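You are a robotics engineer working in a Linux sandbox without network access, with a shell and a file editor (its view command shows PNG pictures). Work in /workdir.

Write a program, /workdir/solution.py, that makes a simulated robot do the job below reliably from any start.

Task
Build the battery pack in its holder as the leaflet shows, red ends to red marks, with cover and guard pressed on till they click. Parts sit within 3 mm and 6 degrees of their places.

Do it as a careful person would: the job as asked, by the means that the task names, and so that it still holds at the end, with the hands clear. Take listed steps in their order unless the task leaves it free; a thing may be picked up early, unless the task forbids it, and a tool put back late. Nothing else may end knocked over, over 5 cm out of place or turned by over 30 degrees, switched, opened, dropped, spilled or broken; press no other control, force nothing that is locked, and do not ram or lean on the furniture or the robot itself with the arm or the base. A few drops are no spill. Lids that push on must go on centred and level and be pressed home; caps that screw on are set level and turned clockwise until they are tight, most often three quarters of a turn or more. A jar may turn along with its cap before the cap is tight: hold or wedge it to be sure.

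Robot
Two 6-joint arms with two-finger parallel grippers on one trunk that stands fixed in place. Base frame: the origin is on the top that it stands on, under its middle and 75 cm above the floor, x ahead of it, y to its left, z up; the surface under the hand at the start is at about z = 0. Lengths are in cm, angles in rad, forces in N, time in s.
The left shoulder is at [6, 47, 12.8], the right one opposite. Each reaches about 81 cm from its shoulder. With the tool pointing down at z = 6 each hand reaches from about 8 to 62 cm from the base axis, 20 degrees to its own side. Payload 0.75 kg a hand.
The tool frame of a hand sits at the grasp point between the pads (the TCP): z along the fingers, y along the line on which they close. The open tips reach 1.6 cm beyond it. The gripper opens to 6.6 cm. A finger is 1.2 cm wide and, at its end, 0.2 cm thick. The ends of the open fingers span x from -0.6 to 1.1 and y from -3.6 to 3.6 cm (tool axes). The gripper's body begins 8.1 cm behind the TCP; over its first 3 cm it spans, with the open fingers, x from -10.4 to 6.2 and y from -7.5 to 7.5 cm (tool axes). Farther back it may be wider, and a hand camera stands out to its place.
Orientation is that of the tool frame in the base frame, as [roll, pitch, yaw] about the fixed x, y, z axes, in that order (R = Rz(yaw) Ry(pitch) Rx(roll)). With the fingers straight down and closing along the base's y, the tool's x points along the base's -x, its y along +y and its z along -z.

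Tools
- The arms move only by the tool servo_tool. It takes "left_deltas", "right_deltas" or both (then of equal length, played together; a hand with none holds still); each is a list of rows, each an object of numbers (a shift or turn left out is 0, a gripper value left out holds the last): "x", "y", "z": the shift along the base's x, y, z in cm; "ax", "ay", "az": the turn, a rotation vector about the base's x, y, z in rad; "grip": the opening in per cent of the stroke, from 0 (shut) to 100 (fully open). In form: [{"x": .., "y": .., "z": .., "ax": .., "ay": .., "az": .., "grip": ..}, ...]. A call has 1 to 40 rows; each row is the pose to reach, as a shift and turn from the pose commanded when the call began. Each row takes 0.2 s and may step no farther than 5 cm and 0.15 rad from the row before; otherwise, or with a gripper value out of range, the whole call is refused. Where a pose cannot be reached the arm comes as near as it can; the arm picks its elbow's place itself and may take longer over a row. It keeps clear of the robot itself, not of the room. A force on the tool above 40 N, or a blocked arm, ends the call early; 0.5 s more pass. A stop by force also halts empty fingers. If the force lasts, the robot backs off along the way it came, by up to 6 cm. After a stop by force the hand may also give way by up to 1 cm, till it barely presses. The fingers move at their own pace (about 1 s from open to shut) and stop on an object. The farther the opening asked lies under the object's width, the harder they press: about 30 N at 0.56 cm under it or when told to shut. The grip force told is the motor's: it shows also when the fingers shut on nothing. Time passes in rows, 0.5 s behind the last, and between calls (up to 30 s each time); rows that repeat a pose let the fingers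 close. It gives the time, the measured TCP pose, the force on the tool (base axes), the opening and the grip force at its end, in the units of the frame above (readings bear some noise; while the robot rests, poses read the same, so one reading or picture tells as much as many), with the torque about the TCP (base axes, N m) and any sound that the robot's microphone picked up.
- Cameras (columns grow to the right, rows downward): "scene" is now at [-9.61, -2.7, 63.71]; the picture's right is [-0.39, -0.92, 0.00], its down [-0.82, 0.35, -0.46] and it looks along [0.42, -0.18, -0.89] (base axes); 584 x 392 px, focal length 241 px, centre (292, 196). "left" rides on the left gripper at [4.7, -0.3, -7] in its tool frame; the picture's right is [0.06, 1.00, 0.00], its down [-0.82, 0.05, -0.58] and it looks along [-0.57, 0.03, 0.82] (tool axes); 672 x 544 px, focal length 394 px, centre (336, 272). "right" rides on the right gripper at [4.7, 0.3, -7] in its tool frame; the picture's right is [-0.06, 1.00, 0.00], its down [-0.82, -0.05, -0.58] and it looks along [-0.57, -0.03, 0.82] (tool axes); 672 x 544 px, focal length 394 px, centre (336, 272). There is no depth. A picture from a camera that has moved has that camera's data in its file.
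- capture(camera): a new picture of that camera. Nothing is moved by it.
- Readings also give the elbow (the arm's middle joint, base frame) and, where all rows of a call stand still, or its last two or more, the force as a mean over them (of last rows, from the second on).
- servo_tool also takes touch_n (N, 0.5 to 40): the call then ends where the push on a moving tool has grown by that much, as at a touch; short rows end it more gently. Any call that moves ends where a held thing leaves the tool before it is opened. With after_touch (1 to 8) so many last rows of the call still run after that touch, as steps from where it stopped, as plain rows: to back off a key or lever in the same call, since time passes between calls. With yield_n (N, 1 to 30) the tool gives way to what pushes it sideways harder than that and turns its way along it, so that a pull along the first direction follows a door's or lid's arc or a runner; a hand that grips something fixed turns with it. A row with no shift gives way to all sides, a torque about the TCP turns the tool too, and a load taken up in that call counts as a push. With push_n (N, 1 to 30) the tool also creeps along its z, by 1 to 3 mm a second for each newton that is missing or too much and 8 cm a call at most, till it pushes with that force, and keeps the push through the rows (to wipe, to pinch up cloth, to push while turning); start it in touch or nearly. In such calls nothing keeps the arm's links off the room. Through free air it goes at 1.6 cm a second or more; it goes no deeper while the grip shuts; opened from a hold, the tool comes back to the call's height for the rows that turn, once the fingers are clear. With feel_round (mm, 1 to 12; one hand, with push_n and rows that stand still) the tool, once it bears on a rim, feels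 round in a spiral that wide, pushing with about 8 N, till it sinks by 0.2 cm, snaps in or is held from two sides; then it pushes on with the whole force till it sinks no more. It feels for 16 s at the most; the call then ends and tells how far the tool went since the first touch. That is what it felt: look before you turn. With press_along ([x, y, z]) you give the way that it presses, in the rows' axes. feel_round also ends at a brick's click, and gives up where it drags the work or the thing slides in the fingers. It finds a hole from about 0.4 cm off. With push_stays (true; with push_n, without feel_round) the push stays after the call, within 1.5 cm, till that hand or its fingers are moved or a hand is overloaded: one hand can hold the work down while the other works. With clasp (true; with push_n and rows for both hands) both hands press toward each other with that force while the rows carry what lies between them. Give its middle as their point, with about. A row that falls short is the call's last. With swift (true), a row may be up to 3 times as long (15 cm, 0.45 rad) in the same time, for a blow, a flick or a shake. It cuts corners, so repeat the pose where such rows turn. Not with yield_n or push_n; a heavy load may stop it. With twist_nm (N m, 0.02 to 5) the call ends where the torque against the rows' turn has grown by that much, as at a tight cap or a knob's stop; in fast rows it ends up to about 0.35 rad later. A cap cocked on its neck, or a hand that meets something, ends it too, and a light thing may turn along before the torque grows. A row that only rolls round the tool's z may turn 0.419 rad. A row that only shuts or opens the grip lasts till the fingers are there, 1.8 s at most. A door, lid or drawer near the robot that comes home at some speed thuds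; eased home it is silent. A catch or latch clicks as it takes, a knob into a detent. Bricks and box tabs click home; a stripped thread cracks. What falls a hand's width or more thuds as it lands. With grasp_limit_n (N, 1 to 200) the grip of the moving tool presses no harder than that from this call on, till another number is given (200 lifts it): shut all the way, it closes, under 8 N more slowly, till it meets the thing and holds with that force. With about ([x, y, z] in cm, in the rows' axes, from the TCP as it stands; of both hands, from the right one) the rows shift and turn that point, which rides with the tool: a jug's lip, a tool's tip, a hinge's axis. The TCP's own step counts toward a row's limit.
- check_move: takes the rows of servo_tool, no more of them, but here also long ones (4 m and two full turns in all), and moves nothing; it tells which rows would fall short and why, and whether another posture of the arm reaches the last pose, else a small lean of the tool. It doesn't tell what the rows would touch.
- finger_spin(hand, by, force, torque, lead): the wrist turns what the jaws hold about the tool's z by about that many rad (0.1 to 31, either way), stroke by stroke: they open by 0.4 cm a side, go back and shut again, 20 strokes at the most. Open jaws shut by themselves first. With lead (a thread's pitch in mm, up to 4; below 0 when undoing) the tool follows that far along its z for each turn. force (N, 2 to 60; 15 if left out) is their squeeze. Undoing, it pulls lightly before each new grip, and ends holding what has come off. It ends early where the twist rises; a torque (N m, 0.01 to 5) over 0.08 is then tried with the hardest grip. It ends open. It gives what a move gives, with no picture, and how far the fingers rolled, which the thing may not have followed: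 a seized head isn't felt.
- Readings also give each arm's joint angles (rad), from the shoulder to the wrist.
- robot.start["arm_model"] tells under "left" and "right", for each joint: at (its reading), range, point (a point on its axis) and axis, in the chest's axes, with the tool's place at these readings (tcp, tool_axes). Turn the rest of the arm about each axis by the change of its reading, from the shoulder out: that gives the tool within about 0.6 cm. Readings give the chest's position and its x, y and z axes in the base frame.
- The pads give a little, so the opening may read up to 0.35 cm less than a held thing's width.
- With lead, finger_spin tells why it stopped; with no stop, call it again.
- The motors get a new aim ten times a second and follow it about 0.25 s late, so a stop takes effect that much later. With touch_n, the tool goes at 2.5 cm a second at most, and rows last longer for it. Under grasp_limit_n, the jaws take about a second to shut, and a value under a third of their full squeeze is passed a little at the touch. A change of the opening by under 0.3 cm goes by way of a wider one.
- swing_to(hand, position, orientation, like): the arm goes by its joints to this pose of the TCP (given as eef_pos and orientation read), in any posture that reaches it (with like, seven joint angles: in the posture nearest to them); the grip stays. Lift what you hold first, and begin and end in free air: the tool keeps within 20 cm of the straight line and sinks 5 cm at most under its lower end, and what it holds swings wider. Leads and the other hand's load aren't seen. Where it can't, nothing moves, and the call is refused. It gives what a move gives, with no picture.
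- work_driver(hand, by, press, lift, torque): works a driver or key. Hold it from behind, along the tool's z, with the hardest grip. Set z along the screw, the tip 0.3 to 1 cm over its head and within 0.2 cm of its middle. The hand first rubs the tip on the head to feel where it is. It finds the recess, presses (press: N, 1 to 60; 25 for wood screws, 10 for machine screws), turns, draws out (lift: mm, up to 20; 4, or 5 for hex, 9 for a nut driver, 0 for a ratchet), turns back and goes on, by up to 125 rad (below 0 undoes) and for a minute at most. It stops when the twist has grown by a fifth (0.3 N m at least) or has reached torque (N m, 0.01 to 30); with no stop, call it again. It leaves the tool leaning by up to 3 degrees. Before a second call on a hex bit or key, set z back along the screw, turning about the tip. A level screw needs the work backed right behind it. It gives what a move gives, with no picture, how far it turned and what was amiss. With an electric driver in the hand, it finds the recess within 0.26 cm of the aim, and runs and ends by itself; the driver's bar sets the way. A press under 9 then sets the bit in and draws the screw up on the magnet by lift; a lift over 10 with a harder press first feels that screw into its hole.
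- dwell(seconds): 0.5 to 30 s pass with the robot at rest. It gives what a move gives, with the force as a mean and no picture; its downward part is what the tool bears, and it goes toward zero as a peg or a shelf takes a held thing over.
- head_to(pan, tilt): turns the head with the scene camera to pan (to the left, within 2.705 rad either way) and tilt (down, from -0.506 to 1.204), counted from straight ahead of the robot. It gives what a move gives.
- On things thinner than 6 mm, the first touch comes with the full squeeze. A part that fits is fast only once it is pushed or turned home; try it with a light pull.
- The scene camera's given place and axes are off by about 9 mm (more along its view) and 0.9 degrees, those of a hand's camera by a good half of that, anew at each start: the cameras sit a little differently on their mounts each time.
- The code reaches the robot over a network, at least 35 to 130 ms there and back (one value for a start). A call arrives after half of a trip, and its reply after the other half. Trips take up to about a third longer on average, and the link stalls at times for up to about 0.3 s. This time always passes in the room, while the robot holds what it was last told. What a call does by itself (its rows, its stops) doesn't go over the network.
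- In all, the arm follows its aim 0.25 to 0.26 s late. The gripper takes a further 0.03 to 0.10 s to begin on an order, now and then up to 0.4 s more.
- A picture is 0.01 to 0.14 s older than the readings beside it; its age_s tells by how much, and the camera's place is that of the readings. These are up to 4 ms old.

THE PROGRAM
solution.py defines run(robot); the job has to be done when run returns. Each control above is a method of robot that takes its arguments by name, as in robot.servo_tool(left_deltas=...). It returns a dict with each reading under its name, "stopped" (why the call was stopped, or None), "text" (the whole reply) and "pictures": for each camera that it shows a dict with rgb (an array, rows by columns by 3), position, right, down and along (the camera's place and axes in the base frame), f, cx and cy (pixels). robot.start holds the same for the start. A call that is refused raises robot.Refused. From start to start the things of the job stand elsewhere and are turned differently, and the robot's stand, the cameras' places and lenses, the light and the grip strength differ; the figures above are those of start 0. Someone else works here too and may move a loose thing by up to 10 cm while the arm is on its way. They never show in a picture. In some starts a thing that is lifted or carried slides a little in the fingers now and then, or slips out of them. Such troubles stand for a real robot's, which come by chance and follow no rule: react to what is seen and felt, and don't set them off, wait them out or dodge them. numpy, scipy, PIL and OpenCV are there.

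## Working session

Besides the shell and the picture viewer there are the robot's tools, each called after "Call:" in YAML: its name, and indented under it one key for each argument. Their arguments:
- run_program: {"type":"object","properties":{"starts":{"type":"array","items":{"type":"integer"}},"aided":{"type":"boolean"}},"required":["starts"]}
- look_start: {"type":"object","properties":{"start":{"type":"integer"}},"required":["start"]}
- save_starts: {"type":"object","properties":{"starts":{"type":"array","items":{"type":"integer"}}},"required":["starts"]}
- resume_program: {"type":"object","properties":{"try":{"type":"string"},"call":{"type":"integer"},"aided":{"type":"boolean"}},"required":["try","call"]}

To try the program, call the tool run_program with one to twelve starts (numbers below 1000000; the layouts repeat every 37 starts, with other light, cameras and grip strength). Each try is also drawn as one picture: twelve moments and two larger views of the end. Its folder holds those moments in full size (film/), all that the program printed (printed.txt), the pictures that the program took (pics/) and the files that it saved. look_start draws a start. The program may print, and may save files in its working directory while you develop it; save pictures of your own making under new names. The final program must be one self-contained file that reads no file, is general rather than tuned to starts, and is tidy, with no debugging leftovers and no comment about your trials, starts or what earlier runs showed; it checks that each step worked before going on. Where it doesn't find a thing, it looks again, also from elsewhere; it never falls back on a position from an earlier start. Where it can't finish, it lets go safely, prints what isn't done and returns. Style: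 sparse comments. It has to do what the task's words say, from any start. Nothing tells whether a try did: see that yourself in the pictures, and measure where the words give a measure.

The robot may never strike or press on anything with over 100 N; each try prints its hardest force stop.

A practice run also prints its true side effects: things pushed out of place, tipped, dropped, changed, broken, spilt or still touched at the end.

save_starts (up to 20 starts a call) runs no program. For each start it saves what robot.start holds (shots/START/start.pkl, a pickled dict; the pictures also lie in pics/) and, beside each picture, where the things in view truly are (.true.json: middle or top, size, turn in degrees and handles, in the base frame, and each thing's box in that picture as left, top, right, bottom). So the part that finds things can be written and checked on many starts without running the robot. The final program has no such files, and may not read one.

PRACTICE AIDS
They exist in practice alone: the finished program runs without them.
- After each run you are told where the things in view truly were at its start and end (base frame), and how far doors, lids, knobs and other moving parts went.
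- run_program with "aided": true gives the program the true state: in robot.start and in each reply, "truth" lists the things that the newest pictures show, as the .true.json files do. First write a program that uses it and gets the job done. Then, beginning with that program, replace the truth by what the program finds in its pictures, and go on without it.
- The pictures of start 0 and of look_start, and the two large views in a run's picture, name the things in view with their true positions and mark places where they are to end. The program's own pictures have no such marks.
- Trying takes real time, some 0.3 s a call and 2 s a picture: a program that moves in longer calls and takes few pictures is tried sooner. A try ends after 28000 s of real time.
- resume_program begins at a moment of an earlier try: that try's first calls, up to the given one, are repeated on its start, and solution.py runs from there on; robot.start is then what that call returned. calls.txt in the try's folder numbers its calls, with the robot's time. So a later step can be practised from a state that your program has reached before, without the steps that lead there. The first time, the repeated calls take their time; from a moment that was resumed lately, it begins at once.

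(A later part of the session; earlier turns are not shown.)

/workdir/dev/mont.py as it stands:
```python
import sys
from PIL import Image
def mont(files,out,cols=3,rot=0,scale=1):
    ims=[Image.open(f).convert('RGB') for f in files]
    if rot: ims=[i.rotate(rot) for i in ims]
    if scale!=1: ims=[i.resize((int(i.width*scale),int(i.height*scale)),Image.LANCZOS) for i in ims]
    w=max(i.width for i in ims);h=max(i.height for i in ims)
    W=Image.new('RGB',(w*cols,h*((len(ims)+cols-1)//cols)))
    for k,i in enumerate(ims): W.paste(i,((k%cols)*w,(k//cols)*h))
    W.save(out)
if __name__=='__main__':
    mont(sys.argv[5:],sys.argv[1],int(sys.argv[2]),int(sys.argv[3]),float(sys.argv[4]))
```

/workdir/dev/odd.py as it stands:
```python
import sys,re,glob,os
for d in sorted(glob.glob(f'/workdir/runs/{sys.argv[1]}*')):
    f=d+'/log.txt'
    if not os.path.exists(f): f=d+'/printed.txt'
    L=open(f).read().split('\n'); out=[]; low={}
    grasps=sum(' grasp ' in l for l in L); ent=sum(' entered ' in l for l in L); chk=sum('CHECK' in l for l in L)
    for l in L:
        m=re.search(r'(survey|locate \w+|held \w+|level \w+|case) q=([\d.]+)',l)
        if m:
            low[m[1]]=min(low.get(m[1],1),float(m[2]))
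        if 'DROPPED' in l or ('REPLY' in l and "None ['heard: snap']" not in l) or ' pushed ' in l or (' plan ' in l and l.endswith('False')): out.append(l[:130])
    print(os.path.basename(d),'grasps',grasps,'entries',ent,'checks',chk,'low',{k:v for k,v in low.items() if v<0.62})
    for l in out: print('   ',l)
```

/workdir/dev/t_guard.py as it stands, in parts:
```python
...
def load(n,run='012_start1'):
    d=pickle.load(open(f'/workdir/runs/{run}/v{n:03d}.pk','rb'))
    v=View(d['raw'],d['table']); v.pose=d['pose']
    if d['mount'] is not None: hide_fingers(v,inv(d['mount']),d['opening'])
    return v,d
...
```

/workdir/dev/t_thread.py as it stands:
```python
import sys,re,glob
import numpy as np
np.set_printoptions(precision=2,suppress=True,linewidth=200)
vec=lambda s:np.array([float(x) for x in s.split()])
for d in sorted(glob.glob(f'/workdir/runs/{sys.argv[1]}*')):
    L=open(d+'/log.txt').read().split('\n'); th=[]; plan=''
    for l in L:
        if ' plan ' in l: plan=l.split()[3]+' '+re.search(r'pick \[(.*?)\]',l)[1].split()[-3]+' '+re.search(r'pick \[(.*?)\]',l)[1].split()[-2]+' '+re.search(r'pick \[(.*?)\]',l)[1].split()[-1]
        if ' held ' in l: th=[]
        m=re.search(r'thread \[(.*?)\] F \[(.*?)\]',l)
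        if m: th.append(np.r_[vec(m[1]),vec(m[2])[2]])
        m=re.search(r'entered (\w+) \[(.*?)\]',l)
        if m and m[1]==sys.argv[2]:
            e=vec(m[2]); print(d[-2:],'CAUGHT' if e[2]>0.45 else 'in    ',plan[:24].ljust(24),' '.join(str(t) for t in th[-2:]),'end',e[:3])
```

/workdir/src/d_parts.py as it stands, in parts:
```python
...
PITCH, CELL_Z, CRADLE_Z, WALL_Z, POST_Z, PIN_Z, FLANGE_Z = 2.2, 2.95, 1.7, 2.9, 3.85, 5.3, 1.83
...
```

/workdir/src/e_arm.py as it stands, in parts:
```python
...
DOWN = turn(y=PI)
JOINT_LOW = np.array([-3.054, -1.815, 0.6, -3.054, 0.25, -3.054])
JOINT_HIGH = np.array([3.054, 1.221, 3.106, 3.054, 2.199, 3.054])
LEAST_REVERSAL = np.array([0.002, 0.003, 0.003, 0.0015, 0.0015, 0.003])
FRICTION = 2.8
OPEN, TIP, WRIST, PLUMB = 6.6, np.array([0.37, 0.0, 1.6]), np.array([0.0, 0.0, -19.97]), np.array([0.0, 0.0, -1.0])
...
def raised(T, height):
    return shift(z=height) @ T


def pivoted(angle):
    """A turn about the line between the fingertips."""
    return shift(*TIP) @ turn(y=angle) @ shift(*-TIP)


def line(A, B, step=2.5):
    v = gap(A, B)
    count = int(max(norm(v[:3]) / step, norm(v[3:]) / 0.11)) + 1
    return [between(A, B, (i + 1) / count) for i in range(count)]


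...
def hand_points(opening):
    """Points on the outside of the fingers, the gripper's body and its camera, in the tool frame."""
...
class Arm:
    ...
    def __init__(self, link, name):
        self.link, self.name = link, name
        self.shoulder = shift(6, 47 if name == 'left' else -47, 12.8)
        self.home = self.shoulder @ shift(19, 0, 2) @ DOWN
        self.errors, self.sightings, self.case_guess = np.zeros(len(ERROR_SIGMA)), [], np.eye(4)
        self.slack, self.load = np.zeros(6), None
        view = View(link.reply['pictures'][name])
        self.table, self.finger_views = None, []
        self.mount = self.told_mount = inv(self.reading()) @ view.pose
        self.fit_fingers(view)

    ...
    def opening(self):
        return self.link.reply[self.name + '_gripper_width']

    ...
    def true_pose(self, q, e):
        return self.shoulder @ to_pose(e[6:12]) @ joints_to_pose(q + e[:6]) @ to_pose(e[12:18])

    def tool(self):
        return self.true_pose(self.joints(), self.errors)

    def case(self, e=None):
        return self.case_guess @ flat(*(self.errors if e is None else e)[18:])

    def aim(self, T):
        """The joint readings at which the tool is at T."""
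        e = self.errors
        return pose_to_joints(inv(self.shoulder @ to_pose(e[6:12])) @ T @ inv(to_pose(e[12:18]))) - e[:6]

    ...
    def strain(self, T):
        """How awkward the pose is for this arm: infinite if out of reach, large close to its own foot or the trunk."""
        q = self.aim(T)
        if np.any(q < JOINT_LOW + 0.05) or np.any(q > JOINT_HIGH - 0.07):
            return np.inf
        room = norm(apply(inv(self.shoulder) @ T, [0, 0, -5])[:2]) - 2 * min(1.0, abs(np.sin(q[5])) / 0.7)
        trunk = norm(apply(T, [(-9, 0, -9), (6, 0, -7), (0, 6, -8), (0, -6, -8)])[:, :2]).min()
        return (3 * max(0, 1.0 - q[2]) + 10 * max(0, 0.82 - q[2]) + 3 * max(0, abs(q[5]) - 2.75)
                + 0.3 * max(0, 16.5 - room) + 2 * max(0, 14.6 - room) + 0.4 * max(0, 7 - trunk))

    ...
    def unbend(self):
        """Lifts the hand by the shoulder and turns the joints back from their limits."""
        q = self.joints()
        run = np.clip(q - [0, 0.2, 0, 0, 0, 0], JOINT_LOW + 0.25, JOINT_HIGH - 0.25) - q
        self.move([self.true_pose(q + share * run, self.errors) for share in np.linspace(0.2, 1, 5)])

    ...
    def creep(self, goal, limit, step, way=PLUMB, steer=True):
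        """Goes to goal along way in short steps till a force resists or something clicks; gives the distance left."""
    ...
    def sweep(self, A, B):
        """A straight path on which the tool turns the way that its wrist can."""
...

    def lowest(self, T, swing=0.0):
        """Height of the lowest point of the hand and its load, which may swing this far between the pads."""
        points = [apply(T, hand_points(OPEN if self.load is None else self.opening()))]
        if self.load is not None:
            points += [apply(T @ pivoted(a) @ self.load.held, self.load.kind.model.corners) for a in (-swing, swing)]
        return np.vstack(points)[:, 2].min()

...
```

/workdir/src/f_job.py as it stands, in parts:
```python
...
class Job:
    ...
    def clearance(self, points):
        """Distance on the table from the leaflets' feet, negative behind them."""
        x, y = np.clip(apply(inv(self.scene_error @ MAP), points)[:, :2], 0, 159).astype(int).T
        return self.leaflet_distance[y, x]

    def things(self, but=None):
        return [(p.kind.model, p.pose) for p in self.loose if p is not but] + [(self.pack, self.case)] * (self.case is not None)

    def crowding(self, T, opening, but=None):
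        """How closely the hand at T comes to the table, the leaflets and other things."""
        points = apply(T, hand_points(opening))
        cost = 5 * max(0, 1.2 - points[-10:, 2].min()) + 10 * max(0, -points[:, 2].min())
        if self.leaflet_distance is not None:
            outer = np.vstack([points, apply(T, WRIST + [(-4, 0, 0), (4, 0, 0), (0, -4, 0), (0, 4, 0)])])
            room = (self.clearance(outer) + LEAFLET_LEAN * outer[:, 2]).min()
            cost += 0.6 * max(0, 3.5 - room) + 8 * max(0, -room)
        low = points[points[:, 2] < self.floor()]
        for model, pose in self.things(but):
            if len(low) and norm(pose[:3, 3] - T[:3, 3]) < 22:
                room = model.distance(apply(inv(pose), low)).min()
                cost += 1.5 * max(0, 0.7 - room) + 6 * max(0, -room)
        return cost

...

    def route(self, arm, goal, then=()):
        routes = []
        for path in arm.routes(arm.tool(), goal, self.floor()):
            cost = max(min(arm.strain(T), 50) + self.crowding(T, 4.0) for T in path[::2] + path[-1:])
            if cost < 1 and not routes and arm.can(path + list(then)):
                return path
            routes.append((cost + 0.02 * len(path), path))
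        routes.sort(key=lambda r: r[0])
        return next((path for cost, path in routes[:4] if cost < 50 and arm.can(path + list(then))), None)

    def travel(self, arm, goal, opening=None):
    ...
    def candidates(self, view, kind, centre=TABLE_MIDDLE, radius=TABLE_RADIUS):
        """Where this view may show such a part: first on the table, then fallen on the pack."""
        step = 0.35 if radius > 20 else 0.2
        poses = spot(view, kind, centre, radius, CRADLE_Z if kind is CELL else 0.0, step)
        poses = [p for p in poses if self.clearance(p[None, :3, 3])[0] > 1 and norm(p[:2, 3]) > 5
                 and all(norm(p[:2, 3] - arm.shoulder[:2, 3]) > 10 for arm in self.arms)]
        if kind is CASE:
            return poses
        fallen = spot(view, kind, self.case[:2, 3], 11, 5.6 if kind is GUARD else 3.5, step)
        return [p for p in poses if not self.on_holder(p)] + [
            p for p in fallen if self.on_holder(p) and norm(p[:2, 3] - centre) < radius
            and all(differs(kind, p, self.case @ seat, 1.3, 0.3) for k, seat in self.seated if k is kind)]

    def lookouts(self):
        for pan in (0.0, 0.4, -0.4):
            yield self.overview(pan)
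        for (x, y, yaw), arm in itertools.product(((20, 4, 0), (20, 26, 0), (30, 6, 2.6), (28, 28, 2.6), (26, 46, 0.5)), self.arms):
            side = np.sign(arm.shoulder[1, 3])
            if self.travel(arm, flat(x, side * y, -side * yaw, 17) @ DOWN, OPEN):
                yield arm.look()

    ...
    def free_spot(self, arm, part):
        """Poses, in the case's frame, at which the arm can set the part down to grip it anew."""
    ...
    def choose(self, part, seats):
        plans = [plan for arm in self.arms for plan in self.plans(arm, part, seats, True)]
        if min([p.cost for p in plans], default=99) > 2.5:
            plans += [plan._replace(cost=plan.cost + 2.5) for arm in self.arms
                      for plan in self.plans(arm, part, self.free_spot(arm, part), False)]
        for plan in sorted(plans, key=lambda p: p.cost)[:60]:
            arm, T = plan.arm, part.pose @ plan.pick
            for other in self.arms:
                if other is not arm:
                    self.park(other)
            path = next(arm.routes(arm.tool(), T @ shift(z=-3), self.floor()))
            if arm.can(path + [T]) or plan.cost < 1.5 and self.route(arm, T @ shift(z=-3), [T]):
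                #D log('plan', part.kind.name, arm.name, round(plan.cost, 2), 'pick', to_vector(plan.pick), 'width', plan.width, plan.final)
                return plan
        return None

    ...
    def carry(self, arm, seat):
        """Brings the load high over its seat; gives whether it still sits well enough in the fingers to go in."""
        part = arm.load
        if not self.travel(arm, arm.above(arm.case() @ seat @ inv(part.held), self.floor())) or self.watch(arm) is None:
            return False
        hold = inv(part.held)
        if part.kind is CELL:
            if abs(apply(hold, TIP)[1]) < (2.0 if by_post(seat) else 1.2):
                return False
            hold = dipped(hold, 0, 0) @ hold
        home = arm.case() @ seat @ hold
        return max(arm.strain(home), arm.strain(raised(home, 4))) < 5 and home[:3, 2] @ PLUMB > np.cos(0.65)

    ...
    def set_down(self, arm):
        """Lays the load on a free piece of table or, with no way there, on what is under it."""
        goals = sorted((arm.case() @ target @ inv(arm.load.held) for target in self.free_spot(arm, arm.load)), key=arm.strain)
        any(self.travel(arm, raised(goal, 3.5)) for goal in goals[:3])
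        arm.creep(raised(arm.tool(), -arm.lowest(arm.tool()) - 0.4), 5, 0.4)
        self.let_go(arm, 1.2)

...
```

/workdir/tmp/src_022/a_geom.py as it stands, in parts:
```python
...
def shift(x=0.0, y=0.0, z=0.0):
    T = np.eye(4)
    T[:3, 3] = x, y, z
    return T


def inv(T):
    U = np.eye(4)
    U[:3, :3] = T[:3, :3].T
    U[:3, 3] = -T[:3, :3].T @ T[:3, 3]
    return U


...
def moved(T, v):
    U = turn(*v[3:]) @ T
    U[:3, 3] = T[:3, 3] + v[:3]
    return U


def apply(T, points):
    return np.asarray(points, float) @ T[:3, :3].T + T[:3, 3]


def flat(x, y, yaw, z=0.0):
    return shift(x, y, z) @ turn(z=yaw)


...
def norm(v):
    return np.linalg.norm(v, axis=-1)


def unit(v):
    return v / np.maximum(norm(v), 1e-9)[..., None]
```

View /workdir/tmp/m.png

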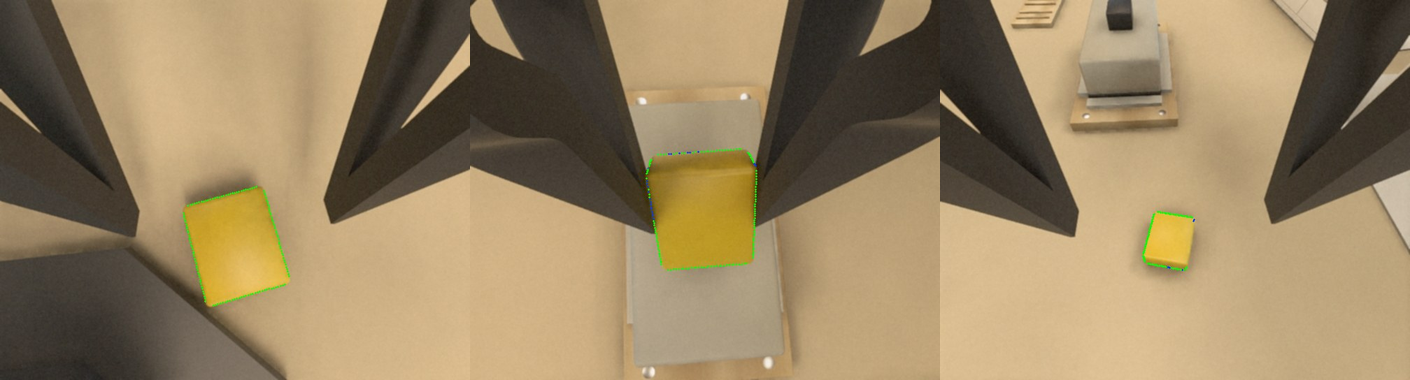

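```bash
cd /workdir && python3 - <<'E'
def sub(path,a,b):
    s=open(path).read(); assert s.count(a)==1,(path,a,s.count(a)); open(path,'w').write(s.replace(a,b))
A='src/e_arm.py'; J='src/f_job.py'
sub(A,"""JOINT_LOW = np.array([-3.054, -1.815, 0.6, -3.054, 0.25, -3.054])
JOINT_HIGH = np.array([3.054, 1.221, 3.106, 3.054, 2.199, 3.054])
""","""# The left arm's joint ranges, with the first narrowed to the table in front.
JOINT_RANGES = np.array([(-2.4, 1.0), (-1.815, 1.221), (0.6, 3.106), (-3.054, 3.054), (0.25, 2.199), (-3.054, 3.054)])
""")
sub(A,"""        self.link, self.name = link, name
        self.shoulder = shift(6, 47 if name == 'left' else -47, 12.8)
""","""        self.link, self.name, self.side = link, name, 1 if name == 'left' else -1
        self.shoulder = shift(6, 47 * self.side, 12.8)
        self.low, self.high = np.sort(JOINT_RANGES.T * [self.side, 1, 1, 1, 1, 1], axis=0)
""")
sub(A,"np.any(q < JOINT_LOW + 0.05) or np.any(q > JOINT_HIGH - 0.07)","np.any(q < self.low + 0.05) or np.any(q > self.high - 0.07)")
sub(A,"JOINT_LOW + 0.25, JOINT_HIGH - 0.25","self.low + 0.25, self.high - 0.25")
s=open(A).read()
s=s[:s.index("    def lowest(self, T, swing=0.0):")]+'''    def bulk(self, T, swing=0.0):
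        """Points on the hand and its load, which may swing this far between the pads."""
        points = [apply(T, hand_points(OPEN if self.load is None else self.opening()))]
        if self.load is not None:
            points += [apply(T @ pivoted(a) @ self.load.held, self.load.kind.model.corners) for a in (-swing, swing)]
        return np.vstack(points)

    def above(self, T, rise):
        """T raised by as much as rise asks for it, and drawn in or out as far as the reach demands."""
        high = raised(T, max(0.0, rise(self, T)))
        out = unit((T[:3, 3] - self.shoulder[:3, 3]) * [1, 1, 0])
        return min((shift(*(out * d)) @ high for d in (0, -1, -2, -3, -4.5, 1.5, 3)),
                   key=lambda U: self.strain(U) + 0.7 * norm(U[:3, 3] - high[:3, 3]))

    def crossings(self, A, B):
        """Paths from A to B: the straight one, one by the joints and some by way of open places."""
        straight, a, b = self.sweep(A, B), self.aim(A), self.aim(B)
        yield straight
        yield [self.true_pose(q, self.errors) for q in np.linspace(a, b, int(np.abs(b - a).max() / 0.08) + 2)[1:]]
        for (x, y), share in itertools.product(((22, 20), (18, 32), (26, 8)), (0.5, 0.0, 1.0)):
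            via = straight[int(share * (len(straight) - 1))].copy()
            q = self.aim(via)
            via[:2, 3] = x, y * self.side
            via = moved(via, np.r_[0, 0, 0, 0, 0, self.aim(via)[0] - q[0]])
            yield self.sweep(A, via) + self.sweep(via, B)

    def routes(self, goal, rise):
        """Paths up from where the tool is, across as high as rise asks, and down to goal."""
        start = self.tool()
        A, B = self.above(start, rise), self.above(goal, rise)
        for crossing in self.crossings(A, B):
            path, steps = [A] + crossing, np.arange(len(crossing) + 1)
            heights = np.maximum([T[2, 3] + rise(self, T) for T in path], min(A[2, 3], B[2, 3]))
            heights[[0, -1]] = np.maximum(heights[[0, -1]], (A[2, 3], B[2, 3]))
            heights = (heights - 0.7 * np.abs(steps[:, None] - steps)).max(1)
            path = [raised(T, z - T[2, 3]) for T, z in zip(path, heights)]
            yield line(start, path[0]) + path[1:] + line(path[-1], goal)
'''
open(A,'w').write(s)
sub(J,"cost = 5 * max(0, 1.2 - points[-10:, 2].min()) + 10 * max(0, -points[:, 2].min())",
      "cost = 5 * max(0, 1.2 - points[-10:, 2].min()) + 100 * max(0, -0.3 - points[:, 2].min())")
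sub(J,"""    def route(self, arm, goal, then=()):
        routes = []
        for path in arm.routes(arm.tool(), goal, self.floor()):
""",'''    def rise(self, arm, T):
        """How far T must rise to pass over everything; a load, which may fall, only has to clear what is near."""
        points = arm.bulk(T, 0.3)
        floor = np.full(len(points), self.floor() if arm.load is None else CRADLE_Z + 1.8)
        for model, pose in self.things():
            near = np.all(np.abs(apply(inv(pose), points) - model.middle)[:, :2] < model.half[:2] + 3, axis=1)
            floor = np.maximum(floor, near * (apply(pose, model.corners)[:, 2].max() + 2))
        return (floor - points[:, 2]).max()

    def route(self, arm, goal, then=()):
        routes = []
        for path in arm.routes(goal, self.rise):
''')
sub(J,"path = next(arm.routes(arm.tool(), T @ shift(z=-3), self.floor()))","path = next(arm.routes(T @ shift(z=-3), self.rise))")
sub(J,"arm.above(arm.case() @ seat @ inv(part.held), self.floor())","arm.above(arm.case() @ seat @ inv(part.held), self.rise)")
sub(J,"""            side = np.sign(arm.shoulder[1, 3])
            if self.travel(arm, flat(x, side * y, -side * yaw, 17) @ DOWN, OPEN):""","""            if self.travel(arm, flat(x, arm.side * y, -arm.side * yaw, 17) @ DOWN, OPEN):""")
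sub(J,"""        side = np.sign(arm.shoulder[1, 3])
        points = np.array([(x, side * y, 0)""","""        points = np.array([(x, arm.side * y, 0)""")
sub(J,"""        goals = sorted((arm.case() @ target @ inv(arm.load.held) for target in self.free_spot(arm, arm.load)), key=arm.strain)
        any(self.travel(arm, raised(goal, 3.5)) for goal in goals[:3])
        arm.creep(raised(arm.tool(), -arm.lowest(arm.tool()) - 0.4), 5, 0.4)
""","""        goals = []
        for target, tilt in itertools.product(self.free_spot(arm, arm.load), np.arange(-3, 4) * 0.2):
            T = arm.case() @ target @ inv(arm.load.held) @ pivoted(tilt)
            goals.append((arm.strain(T) + self.crowding(T, 4.0) + 4 * abs(tilt), raised(T, 2.5 - arm.bulk(T)[:, 2].min())))
        any(self.travel(arm, T) for cost, T in sorted(goals, key=lambda g: g[0])[:5] if cost < 20)
        arm.creep(raised(arm.tool(), -arm.bulk(arm.tool())[:, 2].min() - 0.4), 5, 0.4)
""")
sub(J,"""        poses = [p for p in poses if self.clearance(p[None, :3, 3])[0] > 1 and norm(p[:2, 3]) > 5
""","""        poses = [p for p in poses if self.clearance(p[None, :3, 3])[0] > 1 and norm(p[:2, 3]) > 6
""")
E
grep -n "lowest\|JOINT_" src/*.py; python3 dev/build.py
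```

```text
src/e_arm.py:7:JOINT_RANGES = np.array([(-2.4, 1.0), (-1.815, 1.221), (0.6, 3.106), (-3.054, 3.054), (0.25, 2.199), (-3.054, 3.054)])
src/e_arm.py:107:        self.low, self.high = np.sort(JOINT_RANGES.T * [self.side, 1, 1, 1, 1, 1], axis=0)
1516 lines
```

Call:
run_program:
  starts: [75,77,79,81,83,85,87,88,89,90,91,84]

```text
start 75: the program ran to its end; ended at 608 s after 471 calls; force stops 0; side effects: none; picture: runs/024_start75/film.png
truly, at the start (base frame, cm): battery cell middle [22.8, 33.7, 1.7], turned -82.0 degrees; battery cell middle [23.5, 29.2, 1.7], turned -82.0 degrees; battery cell middle [24.1, 24.6, 1.7], turned -82.0 degrees; battery cell middle [24.8, 20.1, 1.7], turned -82.0 degrees; battery cell middle [25.4, 15.5, 1.7], turned -82.0 degrees; cell clamp middle [34.2, 35.4, 0.5], turned -116.0 degrees; circuit board middle [41.3, -3.5, 1.0], turned 63.0 degrees; pack cover middle [23.9, -29.2, 2.8], turned 47.0 degrees; terminal guard middle [26.3, -42.3, 0.8], turned 27.0 degrees; battery pack leaflet middle [52.8, 29.0, 13.3], turned -93.0 degrees; lower pack case middle [27.0, -4.0, 3.3], turned -90.0 degrees; cell cradle middle [24.1, 24.7, 0.6], turned -82.0 degrees; stereo camera leaflet middle [59.1, -28.0, 13.3], turned 90.0 degrees
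truly, at the end (base frame, cm): battery cell middle [27.0, -4.0, 2.9], turned 90.0 degrees; battery cell middle [27.1, -1.7, 2.9], turned -90.0 degrees; battery cell middle [27.0, -6.3, 2.9], turned 90.0 degrees; battery cell middle [27.0, 0.5, 2.9], turned 90.0 degrees; battery cell middle [27.0, -8.5, 2.9], turned -90.0 degrees; cell clamp middle [27.0, -4.1, 4.3], turned 90.0 degrees; circuit board middle [27.1, -4.1, 5.8], turned -90.0 degrees; pack cover middle [27.0, -4.0, 4.8], turned -90.0 degrees; terminal guard middle [27.0, -4.0, 7.1], turned -90.0 degrees; cell cradle middle [24.1, 24.7, 0.6], turned -82.0 degrees; battery pack leaflet middle [52.8, 29.0, 13.3], turned -93.0 degrees; stereo camera leaflet middle [59.1, -28.0, 13.3], turned 90.0 degrees

start 77: the program ran to its end; ended at 615 s after 457 calls; force stops 0; side effects: none; picture: runs/024_start77/film.png
truly, at the start (base frame, cm): battery cell middle [36.9, 31.3, 1.7], turned -121.0 degrees; battery cell middle [34.5, 27.4, 1.7], turned -121.0 degrees; battery cell middle [32.2, 23.4, 1.7], turned -121.0 degrees; battery cell middle [29.8, 19.5, 1.7], turned -121.0 degrees; battery cell middle [27.4, 15.5, 1.7], turned -121.0 degrees; cell clamp middle [40.8, 4.3, 0.5], turned 123.0 degrees; circuit board middle [24.5, -31.1, 1.0], turned -156.0 degrees; pack cover middle [39.3, -14.6, 2.8], turned -96.0 degrees; terminal guard middle [33.0, -49.0, 0.8], turned 105.0 degrees; lower pack case middle [27.0, -4.0, 3.3], turned -90.0 degrees; cell cradle middle [32.2, 23.5, 0.6], turned -121.0 degrees; battery pack leaflet middle [58.9, 20.3, 13.3], turned -94.0 degrees; stereo camera leaflet middle [59.1, -28.0, 13.3], turned 90.0 degrees
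truly, at the end (base frame, cm): battery cell middle [27.0, -3.9, 2.9], turned 90.0 degrees; battery cell middle [27.0, -1.8, 2.9], turned -90.0 degrees; battery cell middle [27.0, -6.1, 2.9], turned 90.0 degrees; battery cell middle [27.1, 0.4, 2.9], turned 90.0 degrees; battery cell middle [27.1, -8.4, 2.9], turned -90.0 degrees; cell clamp middle [27.0, -4.0, 4.3], turned 90.0 degrees; circuit board middle [27.1, -4.0, 5.8], turned -90.0 degrees; pack cover middle [27.0, -4.0, 4.8], turned 90.0 degrees; terminal guard middle [27.0, -4.0, 7.1], turned 90.0 degrees; cell cradle middle [32.1, 23.4, 0.6], turned -121.0 degrees; stereo camera leaflet middle [59.1, -28.0, 13.3], turned 90.0 degrees; battery pack leaflet middle [58.9, 20.3, 13.3], turned -94.0 degrees

start 79: the program ran to its end; ended at 608 s after 510 calls; force stops 0; side effects: none; picture: runs/024_start79/film.png
truly, at the start (base frame, cm): battery cell middle [8.6, 31.1, 1.7], turned -76.0 degrees; battery cell middle [9.7, 26.6, 1.7], turned -76.0 degrees; battery cell middle [10.8, 22.1, 1.7], turned -76.0 degrees; battery cell middle [11.8, 17.7, 1.7], turned -76.0 degrees; battery cell middle [12.9, 13.2, 1.7], turned -76.0 degrees; cell clamp middle [32.4, 16.4, 0.5], turned -77.0 degrees; circuit board middle [18.3, -30.4, 1.0], turned 42.0 degrees; pack cover middle [34.9, -23.4, 2.8], turned -74.0 degrees; terminal guard middle [25.6, -45.2, 0.8], turned 133.0 degrees; lower pack case middle [27.0, -4.0, 3.3], turned -90.0 degrees; battery pack leaflet middle [55.2, 18.4, 13.3], turned -86.0 degrees; cell cradle middle [10.8, 22.2, 0.6], turned -76.0 degrees; stereo camera leaflet middle [59.1, -28.0, 13.3], turned 90.0 degrees
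truly, at the end (base frame, cm): battery cell middle [27.0, -4.1, 2.9], turned 90.0 degrees; battery cell middle [27.1, -1.8, 2.9], turned -90.0 degrees; battery cell middle [27.0, -6.3, 2.9], turned 90.0 degrees; battery cell middle [27.0, 0.4, 2.9], turned 90.0 degrees; battery cell middle [27.1, -8.5, 2.9], turned -90.0 degrees; cell clamp middle [27.0, -4.0, 4.3], turned -90.0 degrees; circuit board middle [27.1, -4.1, 5.8], turned -90.0 degrees; pack cover middle [27.0, -4.0, 4.8], turned -90.0 degrees; terminal guard middle [27.0, -4.0, 7.1], turned 90.0 degrees; cell cradle middle [10.9, 22.5, 0.6], turned -77.0 degrees; stereo camera leaflet middle [59.1, -28.0, 13.3], turned 90.0 degrees; battery pack leaflet middle [55.2, 18.4, 13.3], turned -86.0 degrees; lower pack case middle [27.0, -4.0, 3.3], turned -90.0 degrees

start 81: the program ran to its end; ended at 746 s after 587 calls; force stops 0; side effects: none; picture: runs/024_start81/film.png
truly, at the start (base frame, cm): battery cell middle [16.4, 33.0, 1.7], turned -104.0 degrees; battery cell middle [15.2, 28.5, 1.7], turned -104.0 degrees; battery cell middle [14.1, 24.0, 1.7], turned -104.0 degrees; battery cell middle [12.9, 19.6, 1.7], turned -104.0 degrees; battery cell middle [11.8, 15.1, 1.7], turned -104.0 degrees; cell clamp middle [28.4, 27.3, 0.5], turned -110.0 degrees; circuit board middle [11.6, -0.6, 1.0], turned -99.0 degrees; pack cover middle [36.8, -21.5, 2.8], turned -117.0 degrees; terminal guard middle [25.2, -45.0, 0.8], turned -90.0 degrees; lower pack case middle [27.0, 1.0, 3.3], turned -90.0 degrees; cell cradle middle [14.1, 24.1, 0.6], turned -104.0 degrees; battery pack leaflet middle [58.2, 23.0, 13.3], turned -79.0 degrees; stereo camera leaflet middle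 [59.1, -23.0, 13.3], turned 90.0 degrees
truly, at the end (base frame, cm): battery cell middle [27.0, 0.9, 2.9], turned 90.0 degrees; battery cell middle [27.0, 3.2, 2.9], turned -90.0 degrees; battery cell middle [26.9, -1.3, 2.9], turned 90.0 degrees; battery cell middle [27.0, 5.5, 2.9], turned 90.0 degrees; battery cell middle [27.0, -3.4, 2.9], turned -90.0 degrees; circuit board middle [26.9, 0.9, 5.8], turned -90.0 degrees; pack cover middle [27.0, 1.0, 4.8], turned 90.0 degrees; terminal guard middle [27.0, 1.0, 7.1], turned -90.0 degrees; cell cradle middle [14.0, 24.2, 0.6], turned -104.0 degrees; battery pack leaflet middle [58.2, 23.0, 13.3], turned -79.0 degrees; stereo camera leaflet middle [59.1, -23.0, 13.3], turned 90.0 degrees

start 83: the program ran to its end; ended at 616 s after 505 calls; force stops 0; side effects: none; picture: runs/024_start83/film.png
truly, at the start (base frame, cm): battery cell middle [19.3, 29.8, 1.7], turned -70.0 degrees; battery cell middle [20.8, 25.5, 1.7], turned -70.0 degrees; battery cell middle [22.4, 21.1, 1.7], turned -70.0 degrees; battery cell middle [24.0, 16.8, 1.7], turned -70.0 degrees; battery cell middle [25.6, 12.5, 1.7], turned -70.0 degrees; cell clamp middle [39.5, -9.6, 0.5], turned -73.0 degrees; circuit board middle [2.6, -21.3, 1.0], turned 101.0 degrees; pack cover middle [32.0, -34.8, 2.8], turned 105.0 degrees; terminal guard middle [21.5, -22.2, 0.8], turned 60.0 degrees; battery pack leaflet middle [45.5, 32.6, 13.3], turned -81.0 degrees; lower pack case middle [27.0, -4.0, 3.3], turned -90.0 degrees; cell cradle middle [22.4, 21.2, 0.6], turned -70.0 degrees; stereo camera leaflet middle [59.1, -28.0, 13.3], turned 90.0 degrees
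truly, at the end (base frame, cm): battery cell middle [27.1, -3.9, 2.9], turned -90.0 degrees; battery cell middle [27.0, -1.7, 2.9], turned -90.0 degrees; battery cell middle [27.0, -6.2, 2.9], turned 90.0 degrees; battery cell middle [27.1, 0.5, 2.9], turned 90.0 degrees; battery cell middle [27.0, -8.3, 2.9], turned -90.0 degrees; cell clamp middle [27.0, -4.0, 4.3], turned -90.0 degrees; pack cover middle [27.0, -4.0, 4.8], turned 90.0 degrees; terminal guard middle [27.0, -4.0, 7.1], turned -90.0 degrees; battery pack leaflet middle [45.5, 32.6, 13.3], turned -81.0 degrees; cell cradle middle [22.4, 21.3, 0.6], turned -70.0 degrees; stereo camera leaflet middle [59.1, -28.0, 13.3], turned 90.0 degrees; lower pack case middle [27.0, -4.0, 3.3], turned -90.0 degrees

start 85: the program ran to its end; ended at 590 s after 469 calls; force stops 0; side effects: none; picture: runs/024_start85/film.png
truly, at the start (base frame, cm): battery cell middle [33.3, 29.5, 1.7], turned -105.0 degrees; battery cell middle [32.1, 25.0, 1.7], turned -105.0 degrees; battery cell middle [30.9, 20.6, 1.7], turned -105.0 degrees; battery cell middle [29.7, 16.2, 1.7], turned -105.0 degrees; battery cell middle [28.5, 11.7, 1.7], turned -105.0 degrees; cell clamp middle [13.2, 4.3, 0.5], turned 79.0 degrees; circuit board middle [21.5, -27.8, 1.0], turned -47.0 degrees; pack cover middle [38.1, -23.7, 2.8], turned -113.0 degrees; terminal guard middle [12.9, -8.6, 0.8], turned 167.0 degrees; lower pack case middle [27.0, -4.0, 3.3], turned -90.0 degrees; cell cradle middle [30.9, 20.7, 0.6], turned -105.0 degrees; battery pack leaflet middle [55.0, 19.5, 13.3], turned -80.0 degrees; stereo camera leaflet middle [59.1, -28.0, 13.3], turned 90.0 degrees
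truly, at the end (base frame, cm): battery cell middle [26.9, -4.0, 2.9], turned 90.0 degrees; battery cell middle [26.9, -1.7, 2.9], turned -90.0 degrees; battery cell middle [26.9, -6.3, 2.9], turned 90.0 degrees; battery cell middle [26.9, 0.5, 2.9], turned 90.0 degrees; battery cell middle [26.9, -8.5, 2.9], turned -90.0 degrees; circuit board middle [27.0, -4.0, 5.8], turned -90.0 degrees; pack cover middle [27.0, -4.0, 4.8], turned 90.0 degrees; terminal guard middle [27.0, -4.0, 7.1], turned 90.0 degrees; cell cradle middle [30.9, 20.7, 0.6], turned -105.0 degrees; stereo camera leaflet middle [59.1, -28.0, 13.3], turned 90.0 degrees; battery pack leaflet middle [55.0, 19.5, 13.3], turned -80.0 degrees

start 87: the program ran to its end; ended at 625 s after 520 calls; force stops 0; side effects: none; picture: runs/024_start87/film.png
truly, at the start (base frame, cm): battery cell middle [35.5, 40.0, 1.7], turned -112.0 degrees; battery cell middle [33.8, 35.8, 1.7], turned -112.0 degrees; battery cell middle [32.0, 31.5, 1.7], turned -112.0 degrees; battery cell middle [30.3, 27.3, 1.7], turned -112.0 degrees; battery cell middle [28.5, 23.0, 1.7], turned -112.0 degrees; cell clamp middle [38.2, 9.1, 0.5], turned 88.0 degrees; circuit board middle [6.4, -19.2, 1.0], turned -29.0 degrees; pack cover middle [37.3, -12.3, 2.8], turned 58.0 degrees; terminal guard middle [32.6, -42.2, 0.8], turned 157.0 degrees; lower pack case middle [27.0, 6.0, 3.3], turned -90.0 degrees; stereo camera leaflet middle [59.1, -18.0, 13.3], turned 90.0 degrees; battery pack leaflet middle [54.0, 26.1, 13.3], turned -89.0 degrees; cell cradle middle [32.0, 31.6, 0.6], turned -112.0 degrees
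truly, at the end (base frame, cm): battery cell middle [27.0, 3.8, 2.9], turned -90.0 degrees; battery cell middle [26.9, 6.0, 2.9], turned 90.0 degrees; battery cell middle [26.9, 8.3, 2.9], turned 90.0 degrees; battery cell middle [26.9, 10.5, 2.9], turned 90.0 degrees; battery cell middle [26.9, 1.6, 2.9], turned -90.0 degrees; cell clamp middle [26.9, 6.1, 4.3], turned 90.0 degrees; pack cover middle [27.0, 6.0, 4.8], turned -90.0 degrees; terminal guard middle [27.0, 6.0, 7.1], turned -89.0 degrees; cell cradle middle [32.0, 31.6, 0.6], turned -112.0 degrees; battery pack leaflet middle [54.0, 26.1, 13.3], turned -89.0 degrees; lower pack case middle [27.0, 6.0, 3.3], turned -90.0 degrees

start 88: the program ran to its end; ended at 588 s after 484 calls; force stops 0; side effects: none; picture: runs/024_start88/film.png
truly, at the start (base frame, cm): battery cell middle [25.4, 44.4, 1.7], turned -95.0 degrees; battery cell middle [25.0, 39.8, 1.7], turned -95.0 degrees; battery cell middle [24.6, 35.2, 1.7], turned -95.0 degrees; battery cell middle [24.2, 30.6, 1.7], turned -95.0 degrees; battery cell middle [23.8, 26.1, 1.7], turned -95.0 degrees; cell clamp middle [39.9, 21.0, 0.5], turned 121.0 degrees; circuit board middle [16.2, -33.5, 1.0], turned 15.0 degrees; pack cover middle [34.6, -22.8, 2.8], turned -75.0 degrees; terminal guard middle [17.3, -7.7, 0.8], turned -24.0 degrees; cell cradle middle [24.6, 35.3, 0.6], turned -95.0 degrees; stereo camera leaflet middle [59.1, -18.0, 13.3], turned 90.0 degrees; battery pack leaflet middle [56.6, 32.5, 13.3], turned -90.0 degrees
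truly, at the end (base frame, cm): pack cover middle [27.0, 6.0, 4.8], turned 90.0 degrees; terminal guard middle [27.0, 6.0, 7.1], turned -90.0 degrees; cell cradle middle [24.5, 35.3, 0.6], turned -95.0 degrees; battery pack leaflet middle [56.6, 32.5, 13.3], turned -90.0 degrees; lower pack case middle [27.0, 6.0, 3.3], turned -90.0 degrees

start 89: the program ran to its end; ended at 578 s after 460 calls; force stops 0; side effects: none; picture: runs/024_start89/film.png
truly, at the start (base frame, cm): battery cell middle [11.7, 34.6, 1.7], turned -85.0 degrees; battery cell middle [12.1, 30.0, 1.7], turned -85.0 degrees; battery cell middle [12.6, 25.4, 1.7], turned -85.0 degrees; battery cell middle [13.0, 20.8, 1.7], turned -85.0 degrees; battery cell middle [13.4, 16.3, 1.7], turned -85.0 degrees; cell clamp middle [22.2, 29.1, 0.5], turned 79.0 degrees; circuit board middle [31.5, -49.2, 1.0], turned -130.0 degrees; pack cover middle [22.8, -28.9, 2.8], turned -26.0 degrees; terminal guard middle [3.8, -33.0, 0.8], turned -37.0 degrees; lower pack case middle [22.0, -4.0, 3.3], turned -90.0 degrees; battery pack leaflet middle [44.4, 28.5, 13.3], turned -106.0 degrees; stereo camera leaflet middle [54.1, -28.0, 13.3], turned 90.0 degrees; cell cradle middle [12.5, 25.5, 0.6], turned -85.0 degrees
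truly, at the end (base frame, cm): battery cell middle [21.9, -4.0, 2.9], turned 90.0 degrees; battery cell middle [21.9, -1.9, 2.9], turned -90.0 degrees; battery cell middle [21.9, -6.3, 2.9], turned 90.0 degrees; battery cell middle [21.9, 0.4, 2.9], turned 90.0 degrees; battery cell middle [22.0, -8.5, 2.9], turned -90.0 degrees; cell clamp middle [21.9, -4.0, 4.3], turned 90.0 degrees; circuit board middle [22.0, -4.1, 5.8], turned -90.0 degrees; pack cover middle [21.9, -4.0, 4.8], turned -90.0 degrees; terminal guard middle [21.9, -4.0, 7.1], turned -90.0 degrees; battery pack leaflet middle [44.4, 28.5, 13.3], turned -106.0 degrees; cell cradle middle [12.4, 26.1, 0.6], turned -85.0 degrees; stereo camera leaflet middle [54.1, -28.0, 13.3], turned 90.0 degrees

start 90: the program ran to its end; ended at 571 s after 470 calls; force stops 0; side effects: none; picture: runs/024_start90/film.png
truly, at the start (base frame, cm): battery cell middle [16.1, 36.8, 1.7], turned -93.0 degrees; battery cell middle [15.9, 32.2, 1.7], turned -94.0 degrees; battery cell middle [15.6, 27.6, 1.7], turned -94.0 degrees; battery cell middle [15.3, 23.1, 1.7], turned -93.0 degrees; battery cell middle [15.0, 18.5, 1.7], turned -94.0 degrees; cell clamp middle [27.9, 29.3, 0.5], turned 54.0 degrees; circuit board middle [15.4, -34.5, 1.0], turned -152.0 degrees; pack cover middle [30.5, -17.1, 2.8], turned -85.0 degrees; terminal guard middle [35.8, -31.3, 0.8], turned 49.0 degrees; lower pack case middle [27.0, 6.0, 3.3], turned -90.0 degrees; battery pack leaflet middle [54.0, 36.7, 13.3], turned -88.0 degrees; stereo camera leaflet middle [59.1, -18.0, 13.3], turned 90.0 degrees; cell cradle middle [15.6, 27.7, 0.6], turned -94.0 degrees
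truly, at the end (base frame, cm): battery cell middle [26.9, 6.0, 2.9], turned 90.0 degrees; battery cell middle [26.9, 8.3, 2.9], turned -90.0 degrees; battery cell middle [26.9, 3.8, 2.9], turned 90.0 degrees; battery cell middle [26.9, 10.5, 2.9], turned 90.0 degrees; battery cell middle [27.0, 1.6, 2.9], turned -90.0 degrees; cell clamp middle [26.9, 6.0, 4.3], turned -90.0 degrees; circuit board middle [27.0, 6.0, 5.8], turned -90.0 degrees; pack cover middle [27.0, 6.0, 4.8], turned 90.0 degrees; terminal guard middle [27.0, 6.0, 7.1], turned 90.0 degrees; cell cradle middle [15.5, 27.8, 0.6], turned -94.0 degrees; battery pack leaflet middle [54.0, 36.7, 13.3], turned -88.0 degrees; lower pack case middle [27.0, 6.0, 3.3], turned -90.0 degrees

start 91: the program ran to its end; ended at 578 s after 459 calls; force stops 0; side effects: none; picture: runs/024_start91/film.png
truly, at the start (base frame, cm): battery cell middle [16.0, 34.0, 1.7], turned -89.0 degrees; battery cell middle [16.1, 29.4, 1.7], turned -89.0 degrees; battery cell middle [16.2, 24.8, 1.7], turned -89.0 degrees; battery cell middle [16.3, 20.3, 1.7], turned -89.0 degrees; battery cell middle [16.4, 15.7, 1.7], turned -89.0 degrees; cell clamp middle [31.8, 26.6, 0.5], turned 110.0 degrees; circuit board middle [1.4, -27.5, 1.0], turned -5.0 degrees; pack cover middle [36.1, -36.3, 2.8], turned 147.0 degrees; terminal guard middle [39.1, -22.7, 0.8], turned -164.0 degrees; lower pack case middle [27.0, -4.0, 3.3], turned -90.0 degrees; battery pack leaflet middle [52.6, 23.0, 13.3], turned -86.0 degrees; cell cradle middle [16.2, 24.9, 0.6], turned -89.0 degrees; stereo camera leaflet middle [59.1, -28.0, 13.3], turned 90.0 degrees
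truly, at the end (base frame, cm): battery cell middle [27.1, -3.9, 2.9], turned 90.0 degrees; battery cell middle [27.1, -1.7, 2.9], turned -90.0 degrees; battery cell middle [27.0, -6.2, 2.9], turned 90.0 degrees; battery cell middle [26.9, 0.5, 2.9], turned 90.0 degrees; battery cell middle [27.1, -8.4, 2.9], turned -90.0 degrees; cell clamp middle [27.0, -4.0, 4.3], turned 90.0 degrees; pack cover middle [27.0, -4.0, 4.8], turned 90.0 degrees; terminal guard middle [27.0, -4.0, 7.1], turned 90.0 degrees; cell cradle middle [16.2, 24.7, 0.6], turned -89.0 degrees; battery pack leaflet middle [52.6, 23.0, 13.3], turned -86.0 degrees; stereo camera leaflet middle [59.1, -28.0, 13.3], turned 90.0 degrees; lower pack case middle [27.0, -4.0, 3.3], turned -90.0 degrees

start 84: the program ran to its end; ended at 768 s after 599 calls; force stops 0; side effects: none; picture: runs/024_start84/film.png
truly, at the start (base frame, cm): battery cell middle [0.9, 30.6, 1.7], turned -91.0 degrees; battery cell middle [0.8, 26.0, 1.7], turned -91.0 degrees; battery cell middle [0.7, 21.4, 1.7], turned -91.0 degrees; battery cell middle [0.6, 16.8, 1.7], turned -91.0 degrees; battery cell middle [0.5, 12.2, 1.7], turned -91.0 degrees; cell clamp middle [14.5, 34.0, 0.5], turned 168.0 degrees; circuit board middle [4.8, -22.7, 1.0], turned 95.0 degrees; pack cover middle [23.9, -22.2, 2.8], turned 8.0 degrees; terminal guard middle [18.9, -37.5, 0.8], turned 154.0 degrees; battery pack leaflet middle [46.2, 26.8, 13.3], turned -92.0 degrees; stereo camera leaflet middle [49.1, -23.0, 13.3], turned 90.0 degrees; lower pack case middle [17.0, 1.0, 3.3], turned -90.0 degrees; lens rack middle [68.0, 28.0, 0.8], turned 90.0 degrees; camera cover middle [67.5, -3.5, 2.2], turned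 90.0 degrees; cell cradle middle [0.7, 21.5, 0.6], turned -91.0 degrees
truly, at the end (base frame, cm): battery cell middle [16.9, 1.1, 2.9], turned 90.0 degrees; battery cell middle [17.0, 3.3, 2.9], turned -90.0 degrees; battery cell middle [16.9, -1.2, 2.9], turned 90.0 degrees; battery cell middle [17.0, 5.4, 2.9], turned 90.0 degrees; battery cell middle [16.9, -3.4, 2.9], turned -90.0 degrees; cell clamp middle [17.0, 1.0, 4.3], turned 90.0 degrees; circuit board middle [17.0, 1.0, 5.8], turned -90.0 degrees; pack cover middle [17.0, 1.0, 4.8], turned -90.0 degrees; terminal guard middle [17.0, 1.0, 7.1], turned 90.0 degrees; battery pack leaflet middle [46.2, 26.8, 13.3], turned -92.0 degrees; stereo camera leaflet middle [49.1, -23.0, 13.3], turned 90.0 degrees; cell cradle middle [0.7, 21.5, 0.6], turned -91.0 degrees
```

```bash
cd /workdir && mkdir -p tmp/src_024 && cp src/*.py tmp/src_024/ && python3 dev/odd.py 024 | cut -c1-170; python3 dev/t_thread.py 024 guard | cut -c1-20 | sort | uniq -c | awk '{print $3}' | sort | uniq -c
cat > dev/cells.py <<'E'
import sys,glob,re
sys.path.insert(0,'/workdir/dev')
from PIL import Image
from mont import mont
fs=[]
for d in sorted(glob.glob(f'/workdir/runs/{sys.argv[1]}*')):
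    g=sorted(glob.glob(d+f'/f*_level_{sys.argv[2]}.jpg'))
    if g: fs.append(g[-1])
mont(fs,'/workdir/tmp/m.png',4,0,0.5)
E
python3 dev/cells.py 024 board
```

```text
024_start75 grasps 9 entries 4 checks 0 low {'held cell': 0.61, 'case': 0.0, 'held board': 0.6}
024_start77 grasps 9 entries 4 checks 0 low {'survey': 0.24, 'case': 0.0}
024_start79 grasps 9 entries 5 checks 6 low {'survey': 0.03, 'case': 0.0}
024_start81 grasps 11 entries 6 checks 0 low {'case': 0.0, 'locate board': 0.0}
     316.1 DROPPED cell [17.92 32.65  5.11] None
     585.5 REPLY stopped in row 10 (right hand): the held thing left the tool; the commanded pose is now the measured one []
     585.5 DROPPED cover [ 36.34 -18.29  15.87] stopped in row 10 (right hand): the held thing left the tool; the commanded pose is no
024_start83 grasps 10 entries 4 checks 0 low {'survey': 0.26, 'case': 0.0}
     316.5 REPLY stopped in row 9 (left hand): the held thing left the tool; the commanded pose is now the measured one []
     316.5 DROPPED cell [19.67 23.72  6.87] stopped in row 9 (left hand): the held thing left the tool; the commanded pose is now the 
024_start84 grasps 12 entries 5 checks 6 low {'survey': 0.05, 'level board': 0.58}
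     162.6 DROPPED cell [-1.82 17.05  5.27] None
     415.0 DROPPED clamp [16.03 34.01  3.91] None
024_start85 grasps 9 entries 4 checks 0 low {'case': 0.0}
024_start87 grasps 9 entries 5 checks 0 low {'case': 0.0, 'locate cover': 0.01, 'held cover': 0.61}
024_start88 grasps 9 entries 4 checks 0 low {'survey': 0.22, 'held cell': 0.55, 'case': 0.0, 'locate board': 0.05}
024_start89 grasps 9 entries 4 checks 6 low {'survey': 0.25}
024_start90 grasps 9 entries 4 checks 6 low {'survey': 0.06, 'case': 0.0, 'locate board': 0.03}
024_start91 grasps 9 entries 4 checks 1 low {'held cell': 0.51, 'case': 0.56}
      2 CAUGHT
     12 in
```

View /workdir/tmp/m.png

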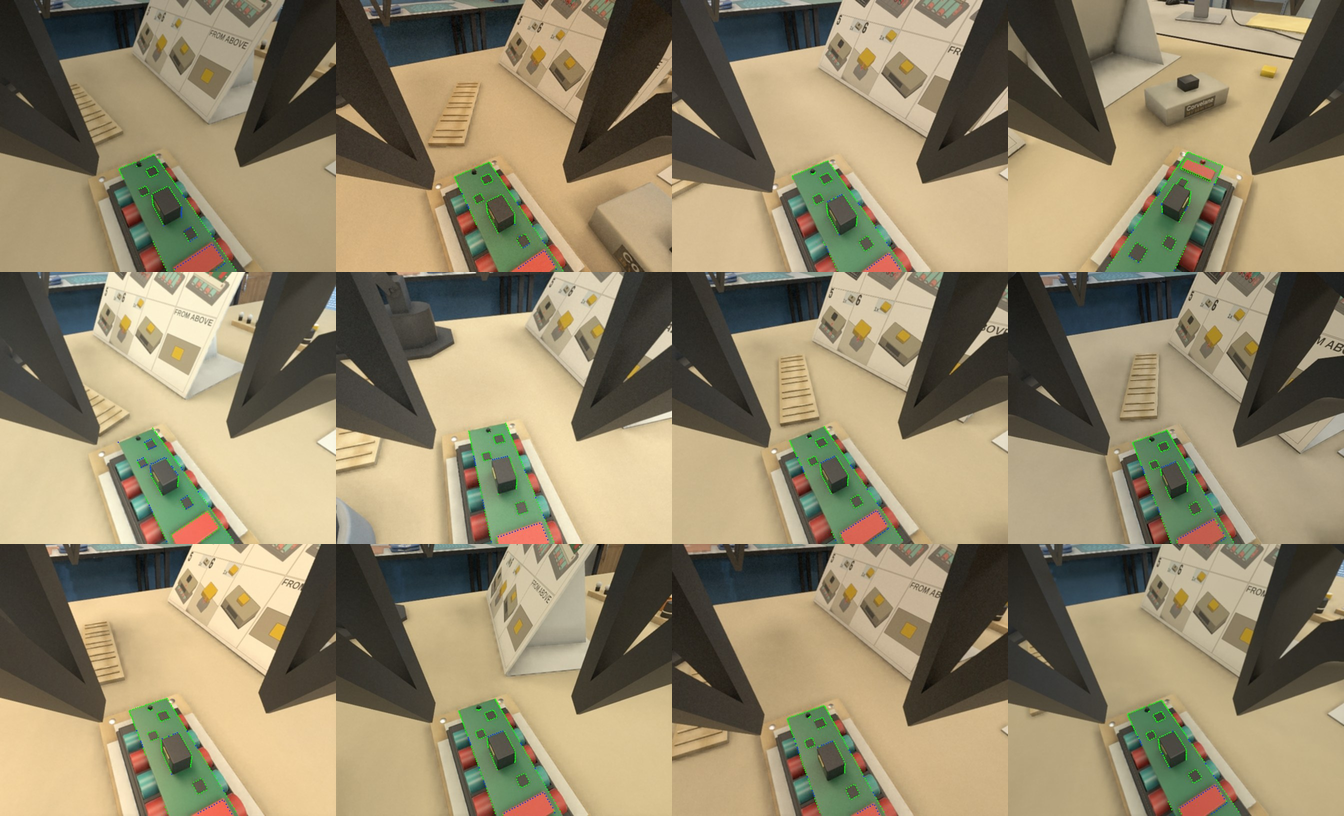

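```bash
cd /workdir && for s in 78 82 86; do grep -A200 "INJECT guard" runs/023_start$s/log.txt | grep "locate" | head -5 | cut -c1-75; echo; done; python3 dev/mont.py tmp/m.png 3 0 0.66 $(for s in 78 82; do grep -A200 "INJECT guard" runs/023_start$s/log.txt | grep "locate" | awk '{print $6}' | awk -F_ '!s[$1]++' | head -2 | sed "s|^|runs/023_start$s/|; s|$|_locate_guard.jpg|"; done) runs/023_start65/f071_110*.jpg runs/023_start65/f058_087*.jpg
```

```text
 699.9 locate guard q=0.04 n=5 f071_104 at [ 21.7  -13.32   5.6 ] d [ 5.09 
 699.9 locate guard q=0.00 n=0 f071_105 at [ 34.48 -17.42   0.  ] d [ -7.03
 699.9 locate guard q=0.41 n=55 f071_106 at [ 29.07 -23.88   0.15] d [  -7.
 699.9 locate guard q=0.00 n=0 f071_107 at [ 26.93 -15.18   0.5 ] d [ 0.  0
 707.1 locate guard q=0.24 n=17 f072_108 at [28.36 -9.62  5.4 ] d [   2.77 

 751.7 locate guard q=0.00 n=0 f074_110 at [ 18.06 -22.02   0.  ] d [ 3.3  
 751.7 locate guard q=0.00 n=0 f074_111 at [ 29.91 -32.73   0.  ] d [ 0.7  
 751.7 locate guard q=0.00 n=0 f074_112 at [ 22.37 -28.71   0.5 ] d [-0.  0
 759.7 locate guard q=0.17 n=17 f075_113 at [ 18.16 -35.02   0.1 ] d [ -7.5
 759.7 locate guard q=0.00 n=0 f075_114 at [ 22.97 -20.24  -0.  ] d [  7.46

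 714.0 locate guard q=0.50 n=32 f071_105 at [32.15  4.6   5.46] d [  -7.23 
 714.0 locate guard q=0.00 n=0 f071_106 at [19.34 -3.64  0.  ] d [   7.4   
 714.0 locate guard q=0.00 n=0 f071_107 at [35.43  3.15  0.  ] d [  -9.96  
 714.0 locate guard q=0.00 n=0 f071_108 at [25.28  2.35  3.5 ] d [ 0. -0.  
 721.4 locate guard q=0.18 n=11 f072_109 at [30.52 -1.11  5.56] d [  -4.04 
```

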